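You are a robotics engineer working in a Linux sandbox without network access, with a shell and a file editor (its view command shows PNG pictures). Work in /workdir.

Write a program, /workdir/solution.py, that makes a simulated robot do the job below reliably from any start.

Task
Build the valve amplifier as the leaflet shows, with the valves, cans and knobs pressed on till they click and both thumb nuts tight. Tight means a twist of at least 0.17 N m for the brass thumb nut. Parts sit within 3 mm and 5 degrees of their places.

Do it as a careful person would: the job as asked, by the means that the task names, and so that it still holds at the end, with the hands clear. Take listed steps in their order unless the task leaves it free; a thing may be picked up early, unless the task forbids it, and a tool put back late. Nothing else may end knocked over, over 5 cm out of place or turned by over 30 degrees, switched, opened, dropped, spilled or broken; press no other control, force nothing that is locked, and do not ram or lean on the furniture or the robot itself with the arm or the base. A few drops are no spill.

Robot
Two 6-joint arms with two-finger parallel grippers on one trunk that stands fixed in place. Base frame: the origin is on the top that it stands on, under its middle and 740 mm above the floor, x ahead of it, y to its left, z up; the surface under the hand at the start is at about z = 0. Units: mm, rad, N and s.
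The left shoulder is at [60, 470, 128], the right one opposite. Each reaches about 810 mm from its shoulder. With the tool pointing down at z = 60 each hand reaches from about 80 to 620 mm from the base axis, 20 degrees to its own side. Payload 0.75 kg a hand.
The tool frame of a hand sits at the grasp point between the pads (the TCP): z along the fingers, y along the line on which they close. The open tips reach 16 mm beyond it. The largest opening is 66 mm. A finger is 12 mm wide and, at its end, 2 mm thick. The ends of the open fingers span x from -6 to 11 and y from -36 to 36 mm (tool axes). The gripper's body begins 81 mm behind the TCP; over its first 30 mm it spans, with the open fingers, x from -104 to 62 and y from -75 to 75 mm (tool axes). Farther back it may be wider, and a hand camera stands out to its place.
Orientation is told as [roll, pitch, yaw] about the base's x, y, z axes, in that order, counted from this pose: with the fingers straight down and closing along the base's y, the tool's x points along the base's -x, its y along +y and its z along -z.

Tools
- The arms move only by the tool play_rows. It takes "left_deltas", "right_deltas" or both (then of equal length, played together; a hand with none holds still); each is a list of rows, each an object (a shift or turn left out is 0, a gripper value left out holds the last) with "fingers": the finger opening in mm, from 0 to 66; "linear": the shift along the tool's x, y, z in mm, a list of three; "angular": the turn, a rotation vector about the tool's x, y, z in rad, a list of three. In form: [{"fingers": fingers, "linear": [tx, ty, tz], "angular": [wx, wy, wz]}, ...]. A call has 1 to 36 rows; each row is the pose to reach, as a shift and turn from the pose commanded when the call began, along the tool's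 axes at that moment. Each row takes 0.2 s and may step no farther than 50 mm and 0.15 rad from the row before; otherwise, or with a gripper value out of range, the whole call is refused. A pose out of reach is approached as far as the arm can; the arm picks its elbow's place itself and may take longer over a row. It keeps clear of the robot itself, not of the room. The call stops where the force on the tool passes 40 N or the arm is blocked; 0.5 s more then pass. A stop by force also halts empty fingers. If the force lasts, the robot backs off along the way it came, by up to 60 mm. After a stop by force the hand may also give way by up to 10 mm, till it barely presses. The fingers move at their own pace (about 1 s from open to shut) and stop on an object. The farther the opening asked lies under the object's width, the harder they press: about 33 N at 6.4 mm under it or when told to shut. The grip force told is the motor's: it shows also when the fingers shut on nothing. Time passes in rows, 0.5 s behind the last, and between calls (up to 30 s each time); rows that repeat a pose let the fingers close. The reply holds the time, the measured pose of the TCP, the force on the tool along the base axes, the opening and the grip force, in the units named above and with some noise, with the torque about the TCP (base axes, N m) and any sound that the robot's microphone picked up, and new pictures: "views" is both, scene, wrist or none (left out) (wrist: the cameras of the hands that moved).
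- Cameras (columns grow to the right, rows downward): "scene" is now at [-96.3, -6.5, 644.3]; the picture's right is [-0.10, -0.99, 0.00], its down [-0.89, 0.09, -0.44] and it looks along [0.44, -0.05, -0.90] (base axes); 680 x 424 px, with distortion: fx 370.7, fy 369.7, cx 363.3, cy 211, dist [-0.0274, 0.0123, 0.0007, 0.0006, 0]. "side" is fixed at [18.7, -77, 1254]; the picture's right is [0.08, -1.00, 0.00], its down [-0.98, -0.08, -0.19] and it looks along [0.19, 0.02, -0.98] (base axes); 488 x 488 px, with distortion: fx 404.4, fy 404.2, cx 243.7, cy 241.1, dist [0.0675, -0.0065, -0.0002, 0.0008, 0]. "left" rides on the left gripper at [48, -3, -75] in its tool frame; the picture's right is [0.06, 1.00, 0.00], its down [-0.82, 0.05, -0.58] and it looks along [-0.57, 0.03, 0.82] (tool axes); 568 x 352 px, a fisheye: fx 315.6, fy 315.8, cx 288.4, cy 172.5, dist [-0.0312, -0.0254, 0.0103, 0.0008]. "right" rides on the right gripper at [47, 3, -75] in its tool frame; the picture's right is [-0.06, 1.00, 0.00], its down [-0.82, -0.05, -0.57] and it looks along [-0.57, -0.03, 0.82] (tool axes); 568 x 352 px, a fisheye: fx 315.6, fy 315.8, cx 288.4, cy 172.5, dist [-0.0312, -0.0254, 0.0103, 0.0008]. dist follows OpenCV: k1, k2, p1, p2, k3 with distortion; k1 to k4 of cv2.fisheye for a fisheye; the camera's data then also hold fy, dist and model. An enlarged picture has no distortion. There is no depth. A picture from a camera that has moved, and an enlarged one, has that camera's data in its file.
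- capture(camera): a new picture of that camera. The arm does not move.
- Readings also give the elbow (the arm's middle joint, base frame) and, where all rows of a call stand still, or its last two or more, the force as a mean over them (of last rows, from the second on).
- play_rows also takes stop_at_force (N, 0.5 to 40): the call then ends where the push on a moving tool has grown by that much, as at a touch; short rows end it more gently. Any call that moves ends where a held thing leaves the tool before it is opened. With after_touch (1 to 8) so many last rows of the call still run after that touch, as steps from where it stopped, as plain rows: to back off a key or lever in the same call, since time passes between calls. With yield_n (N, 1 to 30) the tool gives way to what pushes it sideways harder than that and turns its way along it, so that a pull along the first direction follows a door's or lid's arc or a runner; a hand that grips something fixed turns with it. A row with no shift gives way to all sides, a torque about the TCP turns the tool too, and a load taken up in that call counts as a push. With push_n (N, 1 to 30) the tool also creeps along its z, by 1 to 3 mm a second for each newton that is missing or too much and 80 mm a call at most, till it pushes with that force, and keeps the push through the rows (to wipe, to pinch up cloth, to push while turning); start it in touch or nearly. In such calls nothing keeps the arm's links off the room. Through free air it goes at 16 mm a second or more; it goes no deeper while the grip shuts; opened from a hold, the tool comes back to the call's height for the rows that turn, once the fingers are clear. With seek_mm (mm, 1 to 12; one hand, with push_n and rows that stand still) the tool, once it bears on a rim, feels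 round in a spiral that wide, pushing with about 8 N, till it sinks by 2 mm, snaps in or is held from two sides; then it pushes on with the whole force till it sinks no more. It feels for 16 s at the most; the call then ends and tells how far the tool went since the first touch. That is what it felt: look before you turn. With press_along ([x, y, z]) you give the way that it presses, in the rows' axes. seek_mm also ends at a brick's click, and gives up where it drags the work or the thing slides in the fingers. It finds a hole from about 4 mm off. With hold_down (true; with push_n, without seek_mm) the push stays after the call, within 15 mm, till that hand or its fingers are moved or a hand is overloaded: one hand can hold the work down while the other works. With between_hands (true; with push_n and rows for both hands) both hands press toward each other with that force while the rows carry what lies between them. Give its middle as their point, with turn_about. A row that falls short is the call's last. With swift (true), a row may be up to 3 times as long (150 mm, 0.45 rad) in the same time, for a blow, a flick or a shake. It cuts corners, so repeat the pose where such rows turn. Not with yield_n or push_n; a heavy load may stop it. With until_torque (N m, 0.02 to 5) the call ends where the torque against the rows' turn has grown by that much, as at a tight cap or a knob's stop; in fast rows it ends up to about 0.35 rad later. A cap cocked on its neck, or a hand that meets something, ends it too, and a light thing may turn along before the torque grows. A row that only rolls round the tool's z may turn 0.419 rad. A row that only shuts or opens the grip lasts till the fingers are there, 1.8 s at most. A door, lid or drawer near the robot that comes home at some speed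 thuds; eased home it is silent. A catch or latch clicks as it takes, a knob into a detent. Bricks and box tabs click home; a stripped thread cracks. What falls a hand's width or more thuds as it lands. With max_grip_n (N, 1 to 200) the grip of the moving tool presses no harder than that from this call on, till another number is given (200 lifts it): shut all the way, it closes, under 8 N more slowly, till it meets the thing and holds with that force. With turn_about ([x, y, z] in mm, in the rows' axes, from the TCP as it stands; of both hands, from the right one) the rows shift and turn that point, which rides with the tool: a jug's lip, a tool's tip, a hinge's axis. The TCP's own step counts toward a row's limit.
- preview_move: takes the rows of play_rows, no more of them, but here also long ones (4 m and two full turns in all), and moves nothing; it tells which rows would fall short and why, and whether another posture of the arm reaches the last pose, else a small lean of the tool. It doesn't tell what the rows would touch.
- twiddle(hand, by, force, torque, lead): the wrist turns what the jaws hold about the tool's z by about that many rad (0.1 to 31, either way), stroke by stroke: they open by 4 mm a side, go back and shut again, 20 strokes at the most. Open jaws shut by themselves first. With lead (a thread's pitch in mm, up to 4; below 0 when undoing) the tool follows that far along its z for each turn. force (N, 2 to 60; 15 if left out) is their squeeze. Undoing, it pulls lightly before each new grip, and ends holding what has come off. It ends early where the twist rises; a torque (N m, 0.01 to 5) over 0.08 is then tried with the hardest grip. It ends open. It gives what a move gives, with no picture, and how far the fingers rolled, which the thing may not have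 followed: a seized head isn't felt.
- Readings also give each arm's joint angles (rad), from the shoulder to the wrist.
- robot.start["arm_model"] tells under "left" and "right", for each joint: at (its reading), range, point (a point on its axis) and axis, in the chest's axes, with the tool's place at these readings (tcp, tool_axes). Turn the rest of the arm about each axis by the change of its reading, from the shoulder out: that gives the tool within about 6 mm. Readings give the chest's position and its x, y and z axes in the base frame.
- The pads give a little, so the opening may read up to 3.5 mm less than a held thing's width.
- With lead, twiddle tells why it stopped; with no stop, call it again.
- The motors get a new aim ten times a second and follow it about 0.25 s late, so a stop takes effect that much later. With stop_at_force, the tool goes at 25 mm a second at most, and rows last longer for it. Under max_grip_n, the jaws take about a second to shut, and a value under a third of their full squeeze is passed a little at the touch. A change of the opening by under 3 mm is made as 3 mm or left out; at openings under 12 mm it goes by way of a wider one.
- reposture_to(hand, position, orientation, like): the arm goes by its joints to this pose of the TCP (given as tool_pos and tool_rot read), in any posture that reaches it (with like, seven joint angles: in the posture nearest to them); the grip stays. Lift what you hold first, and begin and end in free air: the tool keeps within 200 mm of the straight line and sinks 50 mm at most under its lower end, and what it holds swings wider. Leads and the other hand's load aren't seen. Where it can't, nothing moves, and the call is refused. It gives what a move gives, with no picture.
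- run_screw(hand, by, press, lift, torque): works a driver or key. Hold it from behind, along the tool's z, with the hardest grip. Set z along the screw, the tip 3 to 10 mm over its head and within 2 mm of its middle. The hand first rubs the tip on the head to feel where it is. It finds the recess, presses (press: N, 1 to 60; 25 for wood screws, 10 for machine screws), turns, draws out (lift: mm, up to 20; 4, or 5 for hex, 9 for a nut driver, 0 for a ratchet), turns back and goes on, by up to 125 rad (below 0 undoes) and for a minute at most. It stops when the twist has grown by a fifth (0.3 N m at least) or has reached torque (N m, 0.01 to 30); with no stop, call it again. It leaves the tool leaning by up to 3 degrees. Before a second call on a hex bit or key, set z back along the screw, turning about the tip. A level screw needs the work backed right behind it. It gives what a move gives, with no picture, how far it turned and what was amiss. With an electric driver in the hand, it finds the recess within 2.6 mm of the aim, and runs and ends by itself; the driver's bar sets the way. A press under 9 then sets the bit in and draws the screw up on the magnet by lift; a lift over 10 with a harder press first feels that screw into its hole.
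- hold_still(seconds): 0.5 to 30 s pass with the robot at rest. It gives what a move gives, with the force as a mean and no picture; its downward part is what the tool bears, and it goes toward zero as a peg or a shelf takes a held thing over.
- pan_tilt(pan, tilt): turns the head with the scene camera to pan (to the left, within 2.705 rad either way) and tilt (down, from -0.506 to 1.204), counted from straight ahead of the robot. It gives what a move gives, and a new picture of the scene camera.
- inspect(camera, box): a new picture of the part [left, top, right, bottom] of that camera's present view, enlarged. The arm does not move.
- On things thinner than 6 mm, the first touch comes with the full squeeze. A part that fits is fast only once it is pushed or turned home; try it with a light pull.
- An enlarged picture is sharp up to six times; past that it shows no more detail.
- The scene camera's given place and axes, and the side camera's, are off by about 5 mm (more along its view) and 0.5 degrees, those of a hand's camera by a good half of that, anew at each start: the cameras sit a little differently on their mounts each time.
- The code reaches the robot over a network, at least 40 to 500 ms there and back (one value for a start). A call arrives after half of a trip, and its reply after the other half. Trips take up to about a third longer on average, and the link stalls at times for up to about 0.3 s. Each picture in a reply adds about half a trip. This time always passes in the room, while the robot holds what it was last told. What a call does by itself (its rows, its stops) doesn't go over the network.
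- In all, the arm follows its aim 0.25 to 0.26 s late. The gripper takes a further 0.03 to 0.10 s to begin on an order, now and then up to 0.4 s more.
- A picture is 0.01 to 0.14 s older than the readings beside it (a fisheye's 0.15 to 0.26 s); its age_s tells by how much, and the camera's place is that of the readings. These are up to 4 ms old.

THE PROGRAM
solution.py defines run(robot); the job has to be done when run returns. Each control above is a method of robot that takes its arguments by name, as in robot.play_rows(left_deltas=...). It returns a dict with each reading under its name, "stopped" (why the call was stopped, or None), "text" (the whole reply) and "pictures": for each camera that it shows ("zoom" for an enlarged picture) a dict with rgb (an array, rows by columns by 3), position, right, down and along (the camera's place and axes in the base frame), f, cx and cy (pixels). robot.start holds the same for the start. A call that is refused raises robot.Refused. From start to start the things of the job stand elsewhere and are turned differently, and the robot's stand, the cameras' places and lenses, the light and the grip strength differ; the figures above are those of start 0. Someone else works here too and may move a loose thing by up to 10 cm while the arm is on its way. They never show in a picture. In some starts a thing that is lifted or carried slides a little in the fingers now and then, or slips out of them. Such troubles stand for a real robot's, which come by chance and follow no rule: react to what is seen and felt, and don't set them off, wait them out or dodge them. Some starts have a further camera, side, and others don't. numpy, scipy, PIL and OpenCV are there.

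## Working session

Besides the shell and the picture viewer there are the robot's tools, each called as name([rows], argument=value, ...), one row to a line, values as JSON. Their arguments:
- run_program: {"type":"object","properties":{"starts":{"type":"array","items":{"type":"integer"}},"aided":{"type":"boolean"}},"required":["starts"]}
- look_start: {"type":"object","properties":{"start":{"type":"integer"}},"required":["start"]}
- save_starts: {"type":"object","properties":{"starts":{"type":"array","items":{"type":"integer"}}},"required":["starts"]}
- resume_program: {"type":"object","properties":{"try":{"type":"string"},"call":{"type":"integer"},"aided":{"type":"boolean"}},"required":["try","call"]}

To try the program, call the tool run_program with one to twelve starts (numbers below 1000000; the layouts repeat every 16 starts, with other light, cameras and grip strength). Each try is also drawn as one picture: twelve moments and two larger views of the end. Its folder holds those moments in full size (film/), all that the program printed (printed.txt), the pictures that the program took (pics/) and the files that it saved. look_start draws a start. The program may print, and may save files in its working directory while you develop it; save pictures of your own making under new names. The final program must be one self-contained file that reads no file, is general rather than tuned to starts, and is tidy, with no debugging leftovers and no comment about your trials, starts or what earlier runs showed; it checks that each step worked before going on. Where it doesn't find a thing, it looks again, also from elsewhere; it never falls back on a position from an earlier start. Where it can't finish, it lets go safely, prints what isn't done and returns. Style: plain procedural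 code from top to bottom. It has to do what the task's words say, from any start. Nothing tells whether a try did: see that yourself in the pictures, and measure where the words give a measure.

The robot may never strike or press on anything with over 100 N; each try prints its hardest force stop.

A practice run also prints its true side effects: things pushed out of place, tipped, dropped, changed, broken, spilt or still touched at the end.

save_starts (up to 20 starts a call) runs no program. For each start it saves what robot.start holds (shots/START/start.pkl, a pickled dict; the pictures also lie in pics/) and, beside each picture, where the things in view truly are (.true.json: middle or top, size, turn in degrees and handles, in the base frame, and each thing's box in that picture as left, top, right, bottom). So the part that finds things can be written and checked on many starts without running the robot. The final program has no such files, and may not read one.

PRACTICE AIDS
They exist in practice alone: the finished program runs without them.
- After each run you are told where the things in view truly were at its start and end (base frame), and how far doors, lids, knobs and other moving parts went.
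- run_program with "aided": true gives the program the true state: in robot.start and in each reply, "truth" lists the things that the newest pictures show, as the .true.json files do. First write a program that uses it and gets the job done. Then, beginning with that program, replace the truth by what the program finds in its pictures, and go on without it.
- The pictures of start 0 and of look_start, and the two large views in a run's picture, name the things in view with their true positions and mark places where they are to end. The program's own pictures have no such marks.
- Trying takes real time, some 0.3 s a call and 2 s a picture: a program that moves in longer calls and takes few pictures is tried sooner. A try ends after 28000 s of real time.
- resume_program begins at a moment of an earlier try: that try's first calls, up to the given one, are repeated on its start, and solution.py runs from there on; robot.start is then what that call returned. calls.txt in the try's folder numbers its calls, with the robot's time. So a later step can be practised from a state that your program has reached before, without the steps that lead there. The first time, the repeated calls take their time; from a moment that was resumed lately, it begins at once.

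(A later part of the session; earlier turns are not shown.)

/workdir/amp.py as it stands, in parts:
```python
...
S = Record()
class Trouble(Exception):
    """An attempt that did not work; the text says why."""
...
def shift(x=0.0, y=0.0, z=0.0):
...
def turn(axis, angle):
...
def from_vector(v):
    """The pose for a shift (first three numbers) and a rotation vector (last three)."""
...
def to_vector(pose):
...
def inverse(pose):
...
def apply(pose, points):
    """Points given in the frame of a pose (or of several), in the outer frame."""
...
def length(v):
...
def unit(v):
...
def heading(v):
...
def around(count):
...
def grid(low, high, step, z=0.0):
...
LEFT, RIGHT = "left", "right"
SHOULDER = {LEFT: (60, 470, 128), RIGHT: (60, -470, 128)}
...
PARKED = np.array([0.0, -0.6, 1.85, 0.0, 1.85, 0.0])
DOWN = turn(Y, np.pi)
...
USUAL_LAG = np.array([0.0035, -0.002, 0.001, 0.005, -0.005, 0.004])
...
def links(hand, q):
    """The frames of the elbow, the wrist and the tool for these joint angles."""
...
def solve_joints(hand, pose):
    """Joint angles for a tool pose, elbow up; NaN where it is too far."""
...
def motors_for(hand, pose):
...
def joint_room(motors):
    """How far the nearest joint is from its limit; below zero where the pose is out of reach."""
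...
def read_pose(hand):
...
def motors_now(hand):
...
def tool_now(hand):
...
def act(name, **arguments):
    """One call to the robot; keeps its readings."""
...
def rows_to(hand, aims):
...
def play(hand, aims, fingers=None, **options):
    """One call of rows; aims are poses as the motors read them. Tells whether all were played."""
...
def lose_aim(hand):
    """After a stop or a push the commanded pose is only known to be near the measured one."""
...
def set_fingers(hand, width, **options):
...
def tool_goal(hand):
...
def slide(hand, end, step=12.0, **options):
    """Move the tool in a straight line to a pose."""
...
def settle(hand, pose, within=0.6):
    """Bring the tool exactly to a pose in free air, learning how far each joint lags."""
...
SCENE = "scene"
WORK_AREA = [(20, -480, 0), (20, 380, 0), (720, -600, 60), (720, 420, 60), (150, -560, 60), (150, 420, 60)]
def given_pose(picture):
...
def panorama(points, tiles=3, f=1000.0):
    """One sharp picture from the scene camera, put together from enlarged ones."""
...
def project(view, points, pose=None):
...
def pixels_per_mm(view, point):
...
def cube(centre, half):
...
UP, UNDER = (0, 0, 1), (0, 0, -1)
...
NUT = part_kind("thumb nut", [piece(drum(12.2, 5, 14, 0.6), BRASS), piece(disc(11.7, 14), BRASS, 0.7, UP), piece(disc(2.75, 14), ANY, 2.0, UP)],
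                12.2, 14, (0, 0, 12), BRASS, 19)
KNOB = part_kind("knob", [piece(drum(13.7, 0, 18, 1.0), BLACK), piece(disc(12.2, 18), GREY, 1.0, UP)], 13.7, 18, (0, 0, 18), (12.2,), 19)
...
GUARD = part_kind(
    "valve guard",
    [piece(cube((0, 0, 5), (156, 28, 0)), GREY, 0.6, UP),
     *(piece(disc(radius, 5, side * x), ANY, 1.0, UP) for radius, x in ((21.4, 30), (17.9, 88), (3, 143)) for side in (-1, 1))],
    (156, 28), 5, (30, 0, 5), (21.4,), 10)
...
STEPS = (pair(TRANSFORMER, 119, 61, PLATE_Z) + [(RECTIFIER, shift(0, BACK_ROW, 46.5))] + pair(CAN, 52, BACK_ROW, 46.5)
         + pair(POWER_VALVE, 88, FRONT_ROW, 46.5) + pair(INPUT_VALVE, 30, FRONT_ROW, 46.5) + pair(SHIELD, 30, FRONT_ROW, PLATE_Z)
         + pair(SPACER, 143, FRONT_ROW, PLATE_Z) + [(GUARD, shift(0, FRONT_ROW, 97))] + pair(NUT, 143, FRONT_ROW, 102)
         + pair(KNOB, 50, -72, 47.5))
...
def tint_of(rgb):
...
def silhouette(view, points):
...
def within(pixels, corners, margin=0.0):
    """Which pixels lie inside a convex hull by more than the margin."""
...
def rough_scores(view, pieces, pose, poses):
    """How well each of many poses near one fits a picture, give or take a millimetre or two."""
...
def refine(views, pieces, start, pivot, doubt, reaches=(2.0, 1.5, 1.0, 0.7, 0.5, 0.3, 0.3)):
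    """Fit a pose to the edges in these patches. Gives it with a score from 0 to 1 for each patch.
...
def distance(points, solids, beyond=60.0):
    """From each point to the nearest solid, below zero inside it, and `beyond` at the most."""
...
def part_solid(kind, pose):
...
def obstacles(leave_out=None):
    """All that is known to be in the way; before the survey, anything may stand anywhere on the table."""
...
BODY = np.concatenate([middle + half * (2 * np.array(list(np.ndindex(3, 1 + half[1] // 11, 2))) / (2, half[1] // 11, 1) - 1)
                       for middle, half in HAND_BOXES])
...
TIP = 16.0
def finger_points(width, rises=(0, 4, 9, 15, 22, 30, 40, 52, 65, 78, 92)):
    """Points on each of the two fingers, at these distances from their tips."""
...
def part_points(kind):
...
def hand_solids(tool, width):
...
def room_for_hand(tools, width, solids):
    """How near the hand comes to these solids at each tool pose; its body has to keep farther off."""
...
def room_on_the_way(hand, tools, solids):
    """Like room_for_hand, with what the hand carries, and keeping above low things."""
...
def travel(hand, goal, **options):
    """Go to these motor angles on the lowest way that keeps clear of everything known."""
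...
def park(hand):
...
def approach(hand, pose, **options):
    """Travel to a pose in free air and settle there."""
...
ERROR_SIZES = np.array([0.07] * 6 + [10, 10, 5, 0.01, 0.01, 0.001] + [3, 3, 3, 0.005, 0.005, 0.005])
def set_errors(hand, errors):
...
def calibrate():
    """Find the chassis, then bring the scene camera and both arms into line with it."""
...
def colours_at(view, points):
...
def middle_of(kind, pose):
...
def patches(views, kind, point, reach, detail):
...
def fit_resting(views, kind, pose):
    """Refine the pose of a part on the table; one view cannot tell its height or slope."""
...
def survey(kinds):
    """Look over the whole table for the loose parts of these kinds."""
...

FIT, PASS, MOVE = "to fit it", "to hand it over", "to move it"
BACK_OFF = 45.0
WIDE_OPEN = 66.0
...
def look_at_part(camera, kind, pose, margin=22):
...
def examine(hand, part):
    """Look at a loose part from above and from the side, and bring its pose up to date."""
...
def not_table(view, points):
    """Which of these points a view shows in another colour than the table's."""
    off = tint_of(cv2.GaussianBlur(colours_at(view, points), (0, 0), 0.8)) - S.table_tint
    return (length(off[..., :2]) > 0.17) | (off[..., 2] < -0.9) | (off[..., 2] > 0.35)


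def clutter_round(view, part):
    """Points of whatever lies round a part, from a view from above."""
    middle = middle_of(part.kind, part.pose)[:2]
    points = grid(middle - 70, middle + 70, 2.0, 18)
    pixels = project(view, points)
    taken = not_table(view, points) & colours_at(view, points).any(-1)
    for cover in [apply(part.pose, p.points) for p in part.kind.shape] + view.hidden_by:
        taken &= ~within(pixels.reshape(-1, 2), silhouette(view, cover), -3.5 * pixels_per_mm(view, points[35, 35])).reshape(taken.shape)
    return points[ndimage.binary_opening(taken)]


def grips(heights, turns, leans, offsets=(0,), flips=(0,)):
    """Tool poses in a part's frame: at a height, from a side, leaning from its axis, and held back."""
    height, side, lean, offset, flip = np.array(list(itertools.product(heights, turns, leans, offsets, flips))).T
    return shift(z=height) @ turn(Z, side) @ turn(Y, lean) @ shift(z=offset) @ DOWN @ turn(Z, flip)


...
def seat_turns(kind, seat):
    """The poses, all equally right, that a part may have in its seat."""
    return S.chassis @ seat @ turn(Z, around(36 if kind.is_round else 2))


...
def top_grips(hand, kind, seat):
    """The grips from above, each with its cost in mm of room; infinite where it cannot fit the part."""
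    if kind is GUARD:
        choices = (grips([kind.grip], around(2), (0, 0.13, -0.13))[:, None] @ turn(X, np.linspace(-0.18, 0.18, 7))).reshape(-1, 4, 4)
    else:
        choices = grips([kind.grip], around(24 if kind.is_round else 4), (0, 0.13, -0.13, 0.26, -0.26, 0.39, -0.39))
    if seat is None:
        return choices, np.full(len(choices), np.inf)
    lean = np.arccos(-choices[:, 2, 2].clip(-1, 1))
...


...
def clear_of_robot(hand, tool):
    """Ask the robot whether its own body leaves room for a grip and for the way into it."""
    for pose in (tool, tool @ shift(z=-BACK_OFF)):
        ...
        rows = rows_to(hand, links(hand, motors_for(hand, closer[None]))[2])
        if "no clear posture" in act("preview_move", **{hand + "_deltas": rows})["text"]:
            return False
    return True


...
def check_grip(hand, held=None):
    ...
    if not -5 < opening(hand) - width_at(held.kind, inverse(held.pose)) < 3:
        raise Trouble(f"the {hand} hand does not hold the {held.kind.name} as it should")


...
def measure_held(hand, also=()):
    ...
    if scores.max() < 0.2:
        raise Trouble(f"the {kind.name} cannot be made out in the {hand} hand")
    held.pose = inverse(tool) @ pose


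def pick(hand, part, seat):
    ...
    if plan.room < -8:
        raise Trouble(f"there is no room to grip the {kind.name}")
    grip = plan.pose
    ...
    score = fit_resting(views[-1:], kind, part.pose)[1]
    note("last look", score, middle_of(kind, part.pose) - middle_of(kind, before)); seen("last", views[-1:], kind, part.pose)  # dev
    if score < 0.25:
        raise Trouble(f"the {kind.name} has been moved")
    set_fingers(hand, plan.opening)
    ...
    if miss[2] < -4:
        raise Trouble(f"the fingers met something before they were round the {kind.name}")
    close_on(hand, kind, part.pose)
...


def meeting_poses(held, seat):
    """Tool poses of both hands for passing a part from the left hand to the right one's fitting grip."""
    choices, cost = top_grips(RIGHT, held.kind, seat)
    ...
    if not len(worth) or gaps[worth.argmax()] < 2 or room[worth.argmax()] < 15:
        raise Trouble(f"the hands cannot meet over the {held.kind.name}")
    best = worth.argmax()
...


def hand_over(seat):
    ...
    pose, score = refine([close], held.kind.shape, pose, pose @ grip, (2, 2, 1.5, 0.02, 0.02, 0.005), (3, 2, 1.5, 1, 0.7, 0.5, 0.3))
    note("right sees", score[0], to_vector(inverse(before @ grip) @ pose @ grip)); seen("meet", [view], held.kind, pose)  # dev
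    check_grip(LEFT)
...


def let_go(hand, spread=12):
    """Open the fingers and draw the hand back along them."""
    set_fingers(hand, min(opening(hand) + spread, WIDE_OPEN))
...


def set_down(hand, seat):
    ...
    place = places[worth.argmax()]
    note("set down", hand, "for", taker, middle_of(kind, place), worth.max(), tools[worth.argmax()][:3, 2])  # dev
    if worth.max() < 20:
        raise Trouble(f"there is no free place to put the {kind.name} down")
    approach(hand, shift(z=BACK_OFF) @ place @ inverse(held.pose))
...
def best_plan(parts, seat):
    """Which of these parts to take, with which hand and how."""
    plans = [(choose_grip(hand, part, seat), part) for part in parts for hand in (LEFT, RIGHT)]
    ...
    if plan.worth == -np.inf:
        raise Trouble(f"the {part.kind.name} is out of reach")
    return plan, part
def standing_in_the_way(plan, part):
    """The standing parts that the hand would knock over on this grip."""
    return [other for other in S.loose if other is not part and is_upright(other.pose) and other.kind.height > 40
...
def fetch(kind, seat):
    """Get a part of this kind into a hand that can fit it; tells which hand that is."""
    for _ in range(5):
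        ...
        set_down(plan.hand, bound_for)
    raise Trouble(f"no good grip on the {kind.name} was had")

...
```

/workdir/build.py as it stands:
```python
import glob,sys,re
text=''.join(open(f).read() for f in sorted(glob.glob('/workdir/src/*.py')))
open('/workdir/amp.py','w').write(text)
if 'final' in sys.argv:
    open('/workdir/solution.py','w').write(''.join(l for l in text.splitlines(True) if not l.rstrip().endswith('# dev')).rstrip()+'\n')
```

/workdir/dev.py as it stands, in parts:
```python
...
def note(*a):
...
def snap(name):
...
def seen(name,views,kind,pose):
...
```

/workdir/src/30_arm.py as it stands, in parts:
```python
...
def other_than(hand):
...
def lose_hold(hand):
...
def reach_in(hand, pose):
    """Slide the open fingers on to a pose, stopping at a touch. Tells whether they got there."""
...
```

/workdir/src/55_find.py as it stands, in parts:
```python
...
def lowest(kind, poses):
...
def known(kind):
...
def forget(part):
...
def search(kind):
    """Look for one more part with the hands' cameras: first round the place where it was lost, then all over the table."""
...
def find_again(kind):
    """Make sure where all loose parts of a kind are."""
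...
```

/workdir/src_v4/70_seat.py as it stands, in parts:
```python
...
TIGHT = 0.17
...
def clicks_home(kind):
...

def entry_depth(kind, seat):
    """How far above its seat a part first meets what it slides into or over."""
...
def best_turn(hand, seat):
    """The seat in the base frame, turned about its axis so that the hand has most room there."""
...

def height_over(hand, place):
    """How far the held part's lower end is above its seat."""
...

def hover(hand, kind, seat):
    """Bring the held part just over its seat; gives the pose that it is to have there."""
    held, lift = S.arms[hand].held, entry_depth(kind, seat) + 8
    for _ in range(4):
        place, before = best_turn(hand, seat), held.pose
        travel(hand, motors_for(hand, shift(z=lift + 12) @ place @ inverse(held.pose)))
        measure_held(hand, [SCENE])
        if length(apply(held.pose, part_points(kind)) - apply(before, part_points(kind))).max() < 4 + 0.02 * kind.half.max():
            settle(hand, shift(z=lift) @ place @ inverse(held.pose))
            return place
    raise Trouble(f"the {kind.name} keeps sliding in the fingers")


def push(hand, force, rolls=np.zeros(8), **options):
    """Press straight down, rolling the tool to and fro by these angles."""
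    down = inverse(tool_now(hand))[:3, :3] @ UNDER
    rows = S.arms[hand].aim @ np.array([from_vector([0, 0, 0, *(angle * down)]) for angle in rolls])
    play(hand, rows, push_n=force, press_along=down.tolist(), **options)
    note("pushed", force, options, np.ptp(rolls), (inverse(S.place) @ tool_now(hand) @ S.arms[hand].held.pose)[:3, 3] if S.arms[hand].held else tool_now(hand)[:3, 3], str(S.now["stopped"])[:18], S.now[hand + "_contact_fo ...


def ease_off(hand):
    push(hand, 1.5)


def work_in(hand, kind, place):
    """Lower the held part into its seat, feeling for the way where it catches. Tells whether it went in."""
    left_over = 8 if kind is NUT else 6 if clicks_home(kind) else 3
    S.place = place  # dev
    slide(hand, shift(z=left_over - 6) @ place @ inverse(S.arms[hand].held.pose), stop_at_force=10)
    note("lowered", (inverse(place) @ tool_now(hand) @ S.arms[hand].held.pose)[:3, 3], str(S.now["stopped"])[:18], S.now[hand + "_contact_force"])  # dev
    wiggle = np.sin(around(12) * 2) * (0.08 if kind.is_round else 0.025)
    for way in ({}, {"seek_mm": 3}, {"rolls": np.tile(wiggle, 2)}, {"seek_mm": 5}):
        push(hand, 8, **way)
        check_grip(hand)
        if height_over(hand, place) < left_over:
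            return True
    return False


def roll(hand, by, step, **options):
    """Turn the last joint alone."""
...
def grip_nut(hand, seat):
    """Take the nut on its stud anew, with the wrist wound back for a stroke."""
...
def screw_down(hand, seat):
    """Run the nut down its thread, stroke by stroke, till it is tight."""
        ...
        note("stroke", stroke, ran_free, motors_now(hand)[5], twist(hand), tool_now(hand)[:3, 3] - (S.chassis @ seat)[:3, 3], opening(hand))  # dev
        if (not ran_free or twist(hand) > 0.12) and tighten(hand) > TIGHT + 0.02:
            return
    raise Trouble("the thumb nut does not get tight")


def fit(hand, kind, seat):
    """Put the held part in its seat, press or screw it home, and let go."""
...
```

```bash
cd /workdir && cat > src/60_pick.py <<'E'
# ---------------------------------------------------------------- picking up

FIT, PASS, MOVE = "to fit it", "to hand it over", "to move it"
BACK_OFF = 45.0
DETOUR = 22.0  # what putting a part down and taking it anew costs, in mm of room for the fingers


def not_table(view, points):
    """Which of these points a view shows in another colour than the table's."""
    off = tint_of(cv2.GaussianBlur(colours_at(view, points), (0, 0), 0.8)) - S.table_tint
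    return (length(off[..., :2]) > 0.17) | (off[..., 2] < -0.9) | (off[..., 2] > 0.35)


def clutter_round(view, part):
    """Points of whatever lies round a part, from a view from above."""
    middle = middle_of(part.kind, part.pose)[:2]
    points = grid(middle - 70, middle + 70, 2.0, 18)
    pixels = project(view, points)
    taken = not_table(view, points) & colours_at(view, points).any(-1)
    for cover in [apply(part.pose, p.points) for p in part.kind.shape] + view.hidden_by:
        taken &= ~within(pixels.reshape(-1, 2), silhouette(view, cover), -3.5 * pixels_per_mm(view, points[35, 35])).reshape(taken.shape)
    return points[ndimage.binary_opening(taken)]


def grips(heights, turns, leans, offsets=(0,), flips=(0,)):
    """Tool poses in a part's frame: at a height, from a side, leaning from its axis, and held back."""
    height, side, lean, offset, flip = np.array(list(itertools.product(heights, turns, leans, offsets, flips))).T
    return shift(z=height) @ turn(Z, side) @ turn(Y, lean) @ shift(z=offset) @ DOWN @ turn(Z, flip)


def lean_of(tools):
    """How far each tool is from pointing straight down."""
    return np.arccos(-tools[..., 2, 2].clip(-1, 1))


def width_at(kind, grip):
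    if not kind.is_round:
        return 2 * kind.half[abs(grip[..., :2, 1]).argmax(-1)]
    return np.where(grip[..., 2, 3] < 34, 2 * kind.half[0], kind.width)


def reach_for(hand, tools, back=BACK_OFF):
    return np.minimum(joint_room(motors_for(hand, tools)), joint_room(motors_for(hand, tools @ shift(z=-back))))


def seat_turns(kind, seat):
    """The poses, all equally right, that a part may have in its seat."""
    return S.chassis @ seat @ turn(Z, around(36 if kind.is_round else 2))


def reach_at_seat(hand, tools, kind, seat):
    above = shift(z=entry_depth(kind, seat) + 20) @ tools
    return np.minimum(joint_room(motors_for(hand, tools)), joint_room(motors_for(hand, above)))


def top_grips(hand, kind, seat):
    """The grips from above, each with its cost in mm of room; infinite where it cannot fit the part."""
    if kind is GUARD:
        choices = (grips([kind.grip], around(2), (0, 0.13, -0.13))[:, None] @ turn(X, np.linspace(-0.18, 0.18, 7))).reshape(-1, 4, 4)
    else:
        choices = grips([kind.grip], around(24 if kind.is_round else 4), (0, 0.13, -0.13, 0.26, -0.26, 0.39, -0.39))
    if seat is None:
        return choices, np.full(len(choices), np.inf)
    reach = reach_at_seat(hand, seat_turns(kind, seat)[:, None] @ choices, kind, seat).max(0)
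    fits = (reach > 0) & ((lean_of(choices) < 0.01) | (kind is not NUT))
    return choices, np.where(fits, 20 * lean_of(choices) + 40 * np.maximum(0.3 - reach, 0), np.inf)


def fitting_hand(kind, seat):
    return min((RIGHT, LEFT), key=lambda hand: top_grips(hand, kind, seat)[1].min())


def side_grips(hand, kind, pose, seat):
    """The grips that can only move a part, turn it over or hand it on, with their uses and costs."""
    heights = np.arange(21, kind.height - 14, 5.0) if kind.plugs_in else {max(kind.height - 16, 9.5), max(kind.height / 2, 9.5)}
    sides = heading(pose[2, :2]) + around(32) if kind.is_round else around(4)
    choices = grips(heights, sides, (0.8, 0.95, 1.17, 1.37, np.pi / 2, 1.77, 1.97, 2.2, 2.35), (6, 10), (0, np.pi))
    lean, height = lean_of(choices), choices[:, 2, 3]
    cost = 6 * lean_of(pose @ choices)
    if not kind.plugs_in:
        return choices, np.full(len(choices), MOVE), cost + DETOUR * np.where(lean < 1, 1, 2)
    passes = (height < kind.height - 41) & (lean > 1.3) & (hand == LEFT and seat is not None)
    return choices, np.where(passes, PASS, MOVE), cost + 5 * abs(np.cos(lean)) + np.where(passes, 0.05 * height, DETOUR)


def grip_choices(hand, kind, pose, seat):
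    """The grips that this hand can reach, each with what it is good for and what it costs in mm of room."""
    choices, cost = top_grips(hand, kind, seat)
    uses = np.where(np.isfinite(cost), FIT, MOVE)
    cost = np.where(uses == FIT, cost, DETOUR * (3 if kind.plugs_in else 1) + 20 * lean_of(choices))
    if kind is not GUARD and (kind.plugs_in or pose[2, 2] < 0.97):
        choices, uses, cost = map(np.concatenate, zip((choices, uses, cost), side_grips(hand, kind, pose, seat)))
    tools = pose @ choices
    usable = (lean_of(tools) < 1.05) & (abs(tools[:, 2, 1]) < 0.6) & (reach_for(hand, tools) > 0)
    return choices[usable], uses[usable], cost[usable]


def clear_of_robot(hand, tool):
    """Ask the robot whether its own body leaves room for a grip and for the way into it."""
    for pose in (tool, tool @ shift(z=-BACK_OFF)):
        closer = shift(*4 * unit(SHOULDER[hand] - pose[:3, 3]) * (1, 1, 0)) @ pose
        rows = rows_to(hand, links(hand, motors_for(hand, closer[None]))[2])
        if "no clear posture" in act("preview_move", **{hand + "_deltas": rows})["text"]:
            return False
    return True


def choose_grip(hand, part, seat, clutter=(), checked=False):
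    """The best grip for this hand, with its use, its worth and how wide the fingers may open."""
    choices, uses, cost = grip_choices(hand, part.kind, part.pose, seat)
    if not len(choices):
        return Record(hand=hand, worth=-np.inf, room=-np.inf)
    tools, widths, solids = part.pose @ choices, width_at(part.kind, choices), obstacles(part)
    reach, (room, gap) = reach_for(hand, tools), np.zeros((2, len(choices)))
    for width in np.unique(widths):
        alike = widths == width
        fingers = apply(tools[alike], finger_points(width + 8).reshape(-1, 3))
        beside = cKDTree(clutter[:, :2]).query(fingers[..., :2], distance_upper_bound=20)[0] if len(clutter) else 20
        room[alike] = np.minimum(room_for_hand(tools[alike], width + 8, solids), 20 * (fingers[..., 2].min(1) - 1.5))
        gap[alike] = np.minimum(room[alike], np.maximum(beside - 3, fingers[..., 2] - 30).min(1))
    for tried in S.tried_grips:
        cost = cost + 15 * np.exp(-(length(to_vector(inverse(tried) @ tools) / (20, 20, 20, 0.4, 0.4, 0.4))) ** 2)
    worth = (np.minimum(gap, 7) + 1.5 * np.minimum(gap, 0) + 3 * np.minimum(room, 0) - cost - 20 * np.maximum(0.25 - reach, 0)
             - 0.3 * abs(motors_for(hand, tools) - S.arms[hand].goal).sum(1))
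    ranked = np.argsort(-worth)[:30]
    best = next((index for index in ranked if not checked or clear_of_robot(hand, tools[index])), ranked[0])
    note("  grip", hand, uses[best], choices[best][2, 3], "lean", lean_of(choices[best]), lean_of(tools[best]), "room", room[best], gap[best], gap.max(), "cost", cost[best], "reach", reach[best], len(clutter)) if checked else 0  # dev
    return Record(hand=hand, pose=choices[best], use=uses[best], worth=worth[best], room=room[best],
                  opening=min(widths[best] + 8 + np.clip(2 * gap[best] - 4, 0, 8), WIDE_OPEN))


def grips_well(hand, held):
    return -5 < opening(hand) - width_at(held.kind, inverse(held.pose)) < 3


def check_grip(hand):
    held = S.arms[hand].held
    if opening(hand) < 8:
        lose_hold(hand)
    if not grips_well(hand, held):
        raise Trouble(f"the {hand} hand does not hold the {held.kind.name} as it should")


def close_on(hand, kind, pose, use):
    set_fingers(hand, 0)
    held = Record(kind=kind, pose=inverse(tool_now(hand)) @ pose, use=use, tries=0)
    note("closed", hand, opening(hand), held.pose[:3, 3])  # dev
    if not grips_well(hand, held):
        raise Trouble(f"the {hand} hand did not get hold of the {kind.name}")
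    S.arms[hand].held = held


def measure_held(hand):
    """Find, with the hand's camera and the head's, how the part lies between the fingers: it may have slid or swung."""
    check_grip(hand)
    held, tool = S.arms[hand].held, tool_now(hand)
    kind = held.kind
    views = [look_at_part(camera, kind, tool @ held.pose, 18) for camera in (hand, SCENE)]
    box = apply(tool @ held.pose, cube((0, 0, kind.height / 2), (*kind.half + 24, kind.height / 2 + 20)))
    wide, close = patches(views, box, 1.3), patches(views, box, 4.0)
    centred = shift(y=-middle_of(kind, held.pose)[1]) @ held.pose
    slides = grid((-12, -12), (12, 18), 1.5).reshape(-1, 3)[:, [0, 2, 1]] @ tool[:3, :3].T
    tried = []
    for swing in np.arange(-0.5, 0.51, 0.05):
        swung = tool @ turn(Y, swing) @ centred
        scores = sum(rough_scores(view, kind.shape, swung, slides) for view in wide).reshape(17, 21)
        for index in np.flatnonzero(scores == ndimage.maximum_filter(scores, 3)):
            tried.append((scores.flat[index] * (1 - 0.2 * abs(swing)), shift(*slides[index]) @ swung))
    starts = [tool @ centred] + [pose for _, pose in sorted(tried, key=lambda t: -t[0])[:16]]
    fits = [refine(close, kind.shape, start, tool, (3, 0.5, 3, 0.005, 0.08, 0.005)) for start in starts]
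    pose, scores = fits[np.argmax([scores.sum() * (1 if index else 1.06) for index, (_, scores) in enumerate(fits)])]
    note("held", hand, scores, to_vector(inverse(tool) @ pose @ inverse(held.pose)), [round(float(f[1].mean()), 2) for f in fits[:5]]); seen("held", views, kind, pose)  # dev
    if scores.max() < 0.25:
        raise Trouble(f"the {kind.name} cannot be made out in the {hand} hand")
    held.pose = inverse(tool) @ pose


def pick(hand, part, seat):
    """Pick a loose part up."""
    kind = part.kind
    views = examine(hand, part)
    plan = choose_grip(hand, part, seat, clutter_round(views[0], part), checked=True)
    if plan.room < -8:
        raise Trouble(f"there is no room to grip the {kind.name}")
    S.tried_grips.append(part.pose @ plan.pose)
    approach(hand, part.pose @ plan.pose @ shift(z=-BACK_OFF))
    views.append(look_at_part(hand, kind, part.pose))
    before = part.pose  # dev
    part.pose, _ = fit_resting(views, kind, part.pose)
    score = fit_resting(views[-1:], kind, part.pose)[1]
    note("last look", score, middle_of(kind, part.pose) - middle_of(kind, before)); seen("last", views[-1:], kind, part.pose)  # dev
    if score < 0.25:
        raise Trouble(f"the {kind.name} has been moved")
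    set_fingers(hand, plan.opening)
    slide(hand, part.pose @ plan.pose @ shift(z=-BACK_OFF + 8))
    if not reach_in(hand, part.pose @ plan.pose):
        raise Trouble(f"the fingers met something before they were round the {kind.name}")
    close_on(hand, kind, part.pose, plan.use)
    forget(part)
    S.tried_grips = []
    lift(hand, BACK_OFF)
    check_grip(hand)


def lift(hand, height):
    """Raise the hand straight up, as far as it reaches."""
    ends = shift(z=np.linspace(height, 0, 6)) @ tool_goal(hand)
    slide(hand, ends[(joint_room(motors_for(hand, ends)) > -0.1).argmax()])


def meeting_poses(held, seat):
    """Tool poses of both hands for passing a part from the left hand to the right one's fitting grip."""
    choices, cost = top_grips(RIGHT, held.kind, seat)
    choices = choices[cost <= cost.min() + 1]
    giver = hand_solids(inverse(held.pose), opening(LEFT) + 14)
    taker = np.concatenate([finger_points(held.kind.width + 14).reshape(-1, 3), BODY])
    gaps = distance(apply(choices, taker), giver).min(-1)
    random, tries = np.random.default_rng(S.attempts), 3000
    chosen = random.choice(np.argsort(-np.minimum(gaps, 12))[:10], tries)
    lefts = (shift(*random.uniform((240, -40, 70), (420, 180, 190), (tries, 3)).T) @ turn(Z, random.normal(np.pi / 2, 0.6, tries))
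             @ turn(Y, random.uniform(0.3, 1.3, tries)) @ DOWN @ turn(Z, random.uniform(-np.pi, np.pi, tries)))
    rights = lefts @ held.pose @ choices[chosen]
    reach = np.minimum(reach_for(LEFT, lefts), reach_for(RIGHT, rights, BACK_OFF + 40))
    lefts, rights, gaps, reach = (values[reach > 0.05] for values in (lefts, rights, gaps[chosen], reach))
    room = np.minimum(room_on_the_way(LEFT, lefts, obstacles()), room_for_hand(rights, WIDE_OPEN, obstacles()))
    twist = abs(motors_for(LEFT, lefts)[:, 3]) + abs(motors_for(RIGHT, rights)[:, 3])
    worth = np.minimum(room, 30) + 3 * np.minimum(gaps, 12) + 30 * np.minimum(reach, 0.3) - 0.12 * lefts[:, 2, 3] - 3 * twist
    if not len(worth) or gaps[worth.argmax()] < 2 or room[worth.argmax()] < 15:
        raise Trouble(f"the hands cannot meet over the {held.kind.name}")
    best = worth.argmax()
    note("meeting", len(worth), lefts[best][:3, 3], lefts[best][:3, 2], rights[best][:3, 2], "gap", gaps[best], "room", room[best], reach[best], twist[best])  # dev
    return lefts[best], inverse(lefts[best] @ held.pose) @ rights[best]


def hand_over(seat):
    """Pass the part from the left hand to the right one."""
    held = S.arms[LEFT].held
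    for _ in range(3):
        left, grip = meeting_poses(held, seat)
        before = held.pose
        approach(LEFT, left)
        measure_held(LEFT)
        if moved(held.kind, before, held.pose) < 8:
            break
    pose = tool_now(LEFT) @ held.pose
    travel(RIGHT, motors_for(RIGHT, pose @ grip @ shift(z=-BACK_OFF - 40)), fingers=WIDE_OPEN)
    settle(RIGHT, pose @ grip @ shift(z=-BACK_OFF))
    check_grip(LEFT)
    views = [look_at_part(camera, held.kind, pose) for camera in (RIGHT, LEFT)]
    close = patches(views, cube(middle_of(held.kind, pose), held.kind.height / 2 + 15), 4.0)
    before = pose  # dev
    if refine(close[1:], held.kind.shape, pose, pose @ grip, (1, 1, 1, 0.01, 0.01, 0.005))[1].sum() < 0.3:
        raise Trouble(f"the {held.kind.name} has slid in the left hand")
    pose, score = refine(close[:1], held.kind.shape, pose, pose @ grip, (2, 2, 1, 0.01, 0.01, 0.005), (3, 2, 1.5, 1, 0.7, 0.5, 0.3))
    note("right sees", score[0], to_vector(inverse(before @ grip) @ pose @ grip)); seen("meet", views, held.kind, pose)  # dev
    set_fingers(RIGHT, held.kind.width + 14)
    settle(RIGHT, pose @ grip @ shift(z=-BACK_OFF + 8))
    if not reach_in(RIGHT, pose @ grip):
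        raise Trouble(f"the right hand did not get round the {held.kind.name}")
    check_grip(LEFT)
    close_on(RIGHT, held.kind, pose, FIT)
    let_go(LEFT)
    park(LEFT)


def moved(kind, before, after):
    """How far apart two poses of a part put its surface."""
    return length(apply(after, part_points(kind)) - apply(before, part_points(kind))).max()


def let_go(hand):
    """Open the fingers and draw the hand back along them."""
    S.arms[hand].held = None
    set_fingers(hand, min(opening(hand) + 12, WIDE_OPEN))
    ends = tool_goal(hand) @ shift(z=np.linspace(-BACK_OFF, 0, 6))
    slide(hand, ends[(joint_room(motors_for(hand, ends)) > -0.1).argmax()])


def free_spots(kind, hand, taker):
    """Spots on the table that suit a part which one hand puts down and another picks up, with their worth."""
    spots = grid((90, -500), (520, 330), 5.0)
    taken = ndimage.binary_opening(not_table(panorama(WORK_AREA, 2), spots))
    free = 5.0 * ndimage.distance_transform_edt(np.pad(~taken, 1))[1:-1, 1:-1]
    free = np.minimum(free, distance(spots + (0, 0, 10), obstacles(), 200.0))
    worth = (np.minimum(free - max(kind.half.max(), kind.height / 2), 35)
             - 0.5 * np.maximum(abs(length((spots - SHOULDER[taker])[..., :2]) - 400) - 130, 0)
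             - 0.5 * np.maximum(length((spots - SHOULDER[hand])[..., :2]) - 540, 0))
    order = np.argsort(-worth.ravel())[:600:8]
    return spots.reshape(-1, 3)[order], worth.ravel()[order]


def set_down(hand, seat):
    """Put the held part on a free piece of table, as near as can be to the way that it is best picked up from."""
    held = S.arms[hand].held
    kind, grip = held.kind, inverse(held.pose)
    spots, spot_worth = free_spots(kind, hand, LEFT if kind.plugs_in else fitting_hand(kind, seat))
    spin = np.pi / 2 - heading(grip[:3, 1])
    spin = spin if kind.is_round else np.pi / 2 * np.round(spin / (np.pi / 2))
    choices = []
    for rank, tilt in enumerate((np.pi / 2, 1.2, 0.9) if kind.plugs_in else (0, np.pi / 2, np.pi)):
        rests = (turn(Z, around(12))[:, None] @ turn(Y, np.array([tilt, -tilt])) @ turn(Z, spin) @ shift(z=-kind.height / 2)).reshape(-1, 4, 4)
        places = (shift(*spots.T)[:, None] @ shift(z=-lowest(kind, rests)) @ rests).reshape(-1, 4, 4)
        reach = reach_for(hand, places @ grip)
        usable = (reach > 0) & (lean_of(places @ grip) < 1.15)
        room = room_for_hand(places[usable] @ grip, opening(hand) + 12, obstacles())
        worth = np.repeat(spot_worth, len(rests))[usable] + np.minimum(room, 20) + 40 * np.minimum(reach[usable], 0.3) - 45 * rank
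        choices += zip(worth[room > 3], places[usable][room > 3])
    if not choices:
        raise Trouble(f"there is no free place to put the {kind.name} down")
    worth, place = max(choices, key=lambda c: c[0])
    note("set down", hand, middle_of(kind, place), place[:3, 2], worth, (place @ grip)[:3, 2])  # dev
    approach(hand, shift(z=BACK_OFF) @ place @ grip)
    with contextlib.suppress(Trouble):
        measure_held(hand)
    slide(hand, shift(z=-1.5 - lowest(kind, place @ grip @ held.pose)) @ place @ grip, stop_at_force=8)
    S.loose.append(Record(kind=kind, pose=place @ grip @ held.pose, score=0.5))
    let_go(hand)


def best_plan(parts, seat):
    """Which of these parts to take, with which hand and how."""
    plans = [(choose_grip(hand, part, seat), part) for part in parts for hand in (LEFT, RIGHT)]
    plan, part = max(plans, key=lambda p: p[0].worth + 20 * p[1].score)
    if plan.worth == -np.inf:
        raise Trouble(f"the {part.kind.name} is out of reach")
    return plan, part


def standing_in_the_way(plan, part):
    """The standing parts that the hand would knock over on this grip."""
    return [other for other in S.loose if other is not part and other.pose[2, 2] > 0.9 and other.kind.height > 40
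            and room_for_hand(part.pose @ plan.pose, plan.opening, [part_solid(other.kind, other.pose)]) < 1]


def holder():
    return next((hand for hand in (RIGHT, LEFT) if S.arms[hand].held), None)


def fetch(kind, seat):
    """Get a part of this kind into a hand that can fit it; tells which hand that is."""
    for _ in range(12):
        hand = holder()
        if hand is None:
            if not known(kind):
                search(kind)
            plan, part = best_plan(known(kind), seat)
            in_the_way = standing_in_the_way(plan, part)
            if in_the_way:
                plan, part = best_plan(in_the_way, None)
            pick(plan.hand, part, None if in_the_way else seat)
            continue
        held = S.arms[hand].held
        held.tries += 1
        if held.use == MOVE or held.tries > 2:
            set_down(hand, seat if held.kind is kind else None)
        elif held.use == PASS:
            hand_over(seat)
        else:
            return hand
    raise Trouble(f"no good grip on the {kind.name} was had")


E
python3 - <<'E'
s=open('/workdir/src/70_seat.py').read()
a=s.index('def height_over'); b=s.index('def roll(')
s=s[:a]+'''def hover(hand, kind, seat):
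    """Bring the held part just over its seat; gives the pose that it is to have there."""
    held, above = S.arms[hand].held, entry_depth(kind, seat) + 8
    for _ in range(4):
        place, before = best_turn(hand, seat), held.pose
        travel(hand, motors_for(hand, shift(z=above + 12) @ place @ inverse(held.pose)))
        measure_held(hand)
        if moved(kind, before, held.pose) < 4 + 0.02 * kind.half.max():
            settle(hand, shift(z=above) @ place @ inverse(held.pose))
            return place
    raise Trouble(f"the {kind.name} keeps sliding in the fingers")


def push(hand, force, rolls=np.zeros(8), **options):
    """Bear down lightly, rolling the tool to and fro by these angles."""
    down = inverse(tool_now(hand))[:3, :3] @ UNDER
    rows = S.arms[hand].aim @ np.array([from_vector([0, 0, 0, *(angle * down)]) for angle in rolls])
    play(hand, rows, push_n=force, press_along=down.tolist(), **options)


def press_till_click(hand):
    """Press straight down, harder each time. Each joint's aim is moved by its share of the load, so the tool does not stray."""
    for force in (18, 25, 31):
        if not S.clicks:
            motors, aim = motors_now(hand), solve_joints(hand, S.arms[hand].aim)
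            levers = (links(hand, motors + 1e-4 * np.eye(6))[2][:, 2, 3] - read_pose(hand)[2, 3]) / 1e-4
            extra = force - np.clip(S.now[hand + "_contact_force"][2], 0, force)
            play(hand, links(hand, aim - np.outer((0.25, 0.5, 0.75, 1, 1, 1, 1, 0.5, 0, 0), extra * levers / STIFFNESS))[2])
            note("pressed", force, extra, S.clicks, str(S.now["stopped"])[:18])  # dev


def work_in(hand, kind, place):
    """Lower the held part into its seat, feeling for the way where it catches. Tells whether it went in."""
    held = S.arms[hand].held
    slide(hand, shift(z=slack(kind) - 6) @ place @ inverse(held.pose), stop_at_force=10)
    note("lowered", (inverse(place) @ tool_now(hand) @ held.pose)[:3, 3], str(S.now["stopped"])[:18], S.now[hand + "_contact_force"])  # dev
    wiggle = np.sin(around(12) * 2) * (0.08 if kind.is_round else 0.025)
    for way in ({}, {"seek_mm": 3}, {"rolls": np.tile(wiggle, 2)}, {"seek_mm": 5}):
        push(hand, 8, **way)
        check_grip(hand)
        off = (inverse(place) @ tool_now(hand) @ held.pose)[:3, 3]
        note("pushed", list(way), off, str(S.now["stopped"])[:18], S.now[hand + "_contact_force"], opening(hand), S.clicks)  # dev
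        if S.clicks or off[2] < slack(kind) or length(off[:2]) > 7:
            break
    return S.clicks or (-9 < off[2] < slack(kind) and length(off[:2]) < 4.5)


'''+s[b:]
a=s.index('def fit(hand')
s=s[:a]+'''def put_in(hand, kind, seat):
    """Put the held part in its seat, press or screw it home, let go and look at it."""
    place = hover(hand, kind, seat)
    S.clicks = 0
    if not work_in(hand, kind, place):
        push(hand, 1.5)
        lift(hand, shift(z=entry_depth(kind, seat) + 20)[2, 3] + place[2, 3] - (tool_now(hand) @ S.arms[hand].held.pose)[2, 3])
        raise Trouble(f"the {kind.name} does not go into its seat")
    if clicks_home(kind):
        press_till_click(hand)
    push(hand, 1.5)
    part = Record(kind=kind, pose=place, score=0.5)
    S.loose.append(part)
    S.arms[hand].held = None
    if kind is NUT:
        screw_down(hand, seat)
    let_go(hand)
    examine(hand, part)


def from_above(hand, kind, seat, height):
    """The best tool pose for working on a part in its seat, at this height over the part's foot."""
    tools = S.chassis @ seat @ grips([height], around(24), (0,) if kind is NUT else (0, 0.13, 0.26, 0.39))
    worth = (np.minimum(room_for_hand(tools, NUT.width, obstacles()), 15) + 60 * np.minimum(reach_for(hand, tools), 0.3)
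             - 20 * lean_of(tools))
    return tools[worth.argmax()]


def make_fast(part, seat):
    """Finish a part that stands loose in its seat: screw it down, or press on its top with the fingertips."""
    kind = part.kind
    hand = fitting_hand(kind, seat)
    park(other_than(hand))
    if kind is NUT:
        tool = from_above(hand, kind, seat, NUT.grip + 2)
        approach(hand, tool @ shift(z=-BACK_OFF), fingers=NUT.width + 12)
        slide(hand, tool)
        grip_nut(hand, seat)
        screw_down(hand, seat)
    else:
        tool = from_above(hand, kind, seat, kind.height) @ shift(z=-TIP)
        approach(hand, shift(z=20) @ tool, fingers=6)
        slide(hand, shift(z=-2) @ tool, stop_at_force=8)
        push(hand, 8)
        press_till_click(hand)
        push(hand, 1.5)
    let_go(hand)
    examine(hand, part)


def in_seat(kind, seat, high):
    """The part that has been seen in this seat, at most so high; else None."""
    for part in known(kind):
        off = inverse(S.chassis @ seat) @ part.pose
        square = kind.is_round or abs(off[1, 0]) < 0.08
        note("seat", kind.name, off[:3, 3], off[:3, 2], off[1, 0]) if length(off[:3, 3]) < 30 else 0  # dev
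        if length(off[:2, 3]) < 3 and -3 < off[2, 3] < high and off[2, 2] > np.cos(0.087) and square:
            return part
    return None


'''
s=s.replace('''def entry_depth(''','''def slack(kind):
    """How far above its seat a part may rest before it is made fast."""
    return 8 if kind is NUT else 5 if kind is KNOB else 4 if kind.plugs_in else 3


def entry_depth(''')
s=s.replace('''lift(hand, shift(z=entry_depth(kind, seat) + 20)[2, 3] + place[2, 3] - (tool_now(hand) @ S.arms[hand].held.pose)[2, 3])''','''lift(hand, place[2, 3] + entry_depth(kind, seat) + 20 - (tool_now(hand) @ S.arms[hand].held.pose)[2, 3])''')
s=s.replace('''> TIGHT + 0.02:
            return
''','''> TIGHT + 0.02:
            S.tight = True
            return
''')
open('/workdir/src/70_seat.py','w').write(s)
E
cat > src/90_run.py <<'E'
# ---------------------------------------------------------------- the job

def wake(robot):
    """Start from the robot's own figures; the calibration improves on them."""
    vars(S).clear()
    S.robot, S.now, S.arms = robot, robot.start, {}
    S.chassis, S.leaflet, S.loose, S.fitted, S.tried_grips, S.mistaken = None, None, [], [], [], []
    S.attempts = S.clicks = 0
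    for hand in (LEFT, RIGHT):
        mount = inverse(read_pose(hand)) @ given_pose(robot.start["pictures"][hand])
        S.arms[hand] = Record(lag=USUAL_LAG, given_mount=mount, mount_readings=[mount], held=None)
        set_errors(hand, 0 * ERROR_SIZES)
        lose_aim(hand)


def back_off():
    """Draw the empty hands back from whatever went wrong, and park them."""
    for hand in (RIGHT, LEFT):
        if not S.arms[hand].held and abs(S.arms[hand].goal - PARKED).max() > 0.01:
            let_go(hand)
            park(hand)


def keep_trying(action, tries):
    """Carry out an action; after each trouble, back off and try again. Tells whether it worked."""
    for attempt in range(tries):
        try:
            if attempt:
                back_off()
            action(again=attempt > 0)
            return True
        except Exception as trouble:
            print(f"Trouble: {trouble}")
            note("TROUBLE", trouble, "" if isinstance(trouble, Trouble) else "CRASH " + traceback.format_exc()[-900:]); snap(f"t{S.attempts}")  # dev
            S.attempts += 1
            if isinstance(trouble, Hopeless):
                break
    return False


def get_ready(again):
    for hand in (LEFT, RIGHT):
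        park(hand)
    calibrate()
    survey()


def is_fast(kind):
    return S.clicks > 0 if clicks_home(kind) else S.tight or kind is not NUT


def next_step(again):
    """Fit the leaflet's next part, and see that it sits as it should."""
    kind, seat = STEPS[len(S.fitted)]
    if not again:
        S.lost_at, S.clicks, S.tight, S.tried_in_seat = (S.chassis @ seat)[:3, 3], 0, False, False
    elif not holder():
        find_again(kind)
    if holder() or S.tried_in_seat or not in_seat(kind, seat, slack(kind)):
        S.tried_in_seat = False
        put_in(fetch(kind, seat), kind, seat)
    part = in_seat(kind, seat, slack(kind))
    if part and not is_fast(kind):
        S.tried_in_seat = kind is not NUT
        make_fast(part, seat)
    part = in_seat(kind, seat, 4 if kind is KNOB else 3)
    if not part or not is_fast(kind):
        raise Trouble(f"the {kind.name} does not sit fast in its place")
    forget(part)
    S.fitted.append((kind, seat))


def clear_hands(again):
    back_off()
    if holder():
        set_down(holder(), None)
    back_off()


def run(robot):
    wake(robot)
    going = keep_trying(get_ready, 3)
    while going and len(S.fitted) < len(STEPS):
        note("=====", len(S.fitted), STEPS[len(S.fitted)][0].name); snap(f"s{len(S.fitted)}")  # dev
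        going = keep_trying(next_step, 10)
    keep_trying(clear_hands, 4)
    if len(S.fitted) < len(STEPS):
        print("Not fitted: " + ", ".join(kind.name for kind, _ in STEPS[len(S.fitted):]) + ".")
E
python3 build.py && python3 -m pyflakes amp.py 2>&1 | grep -v "note\|seen\|snap" | head
```

```text
python3.13: No module named pyflakes
```

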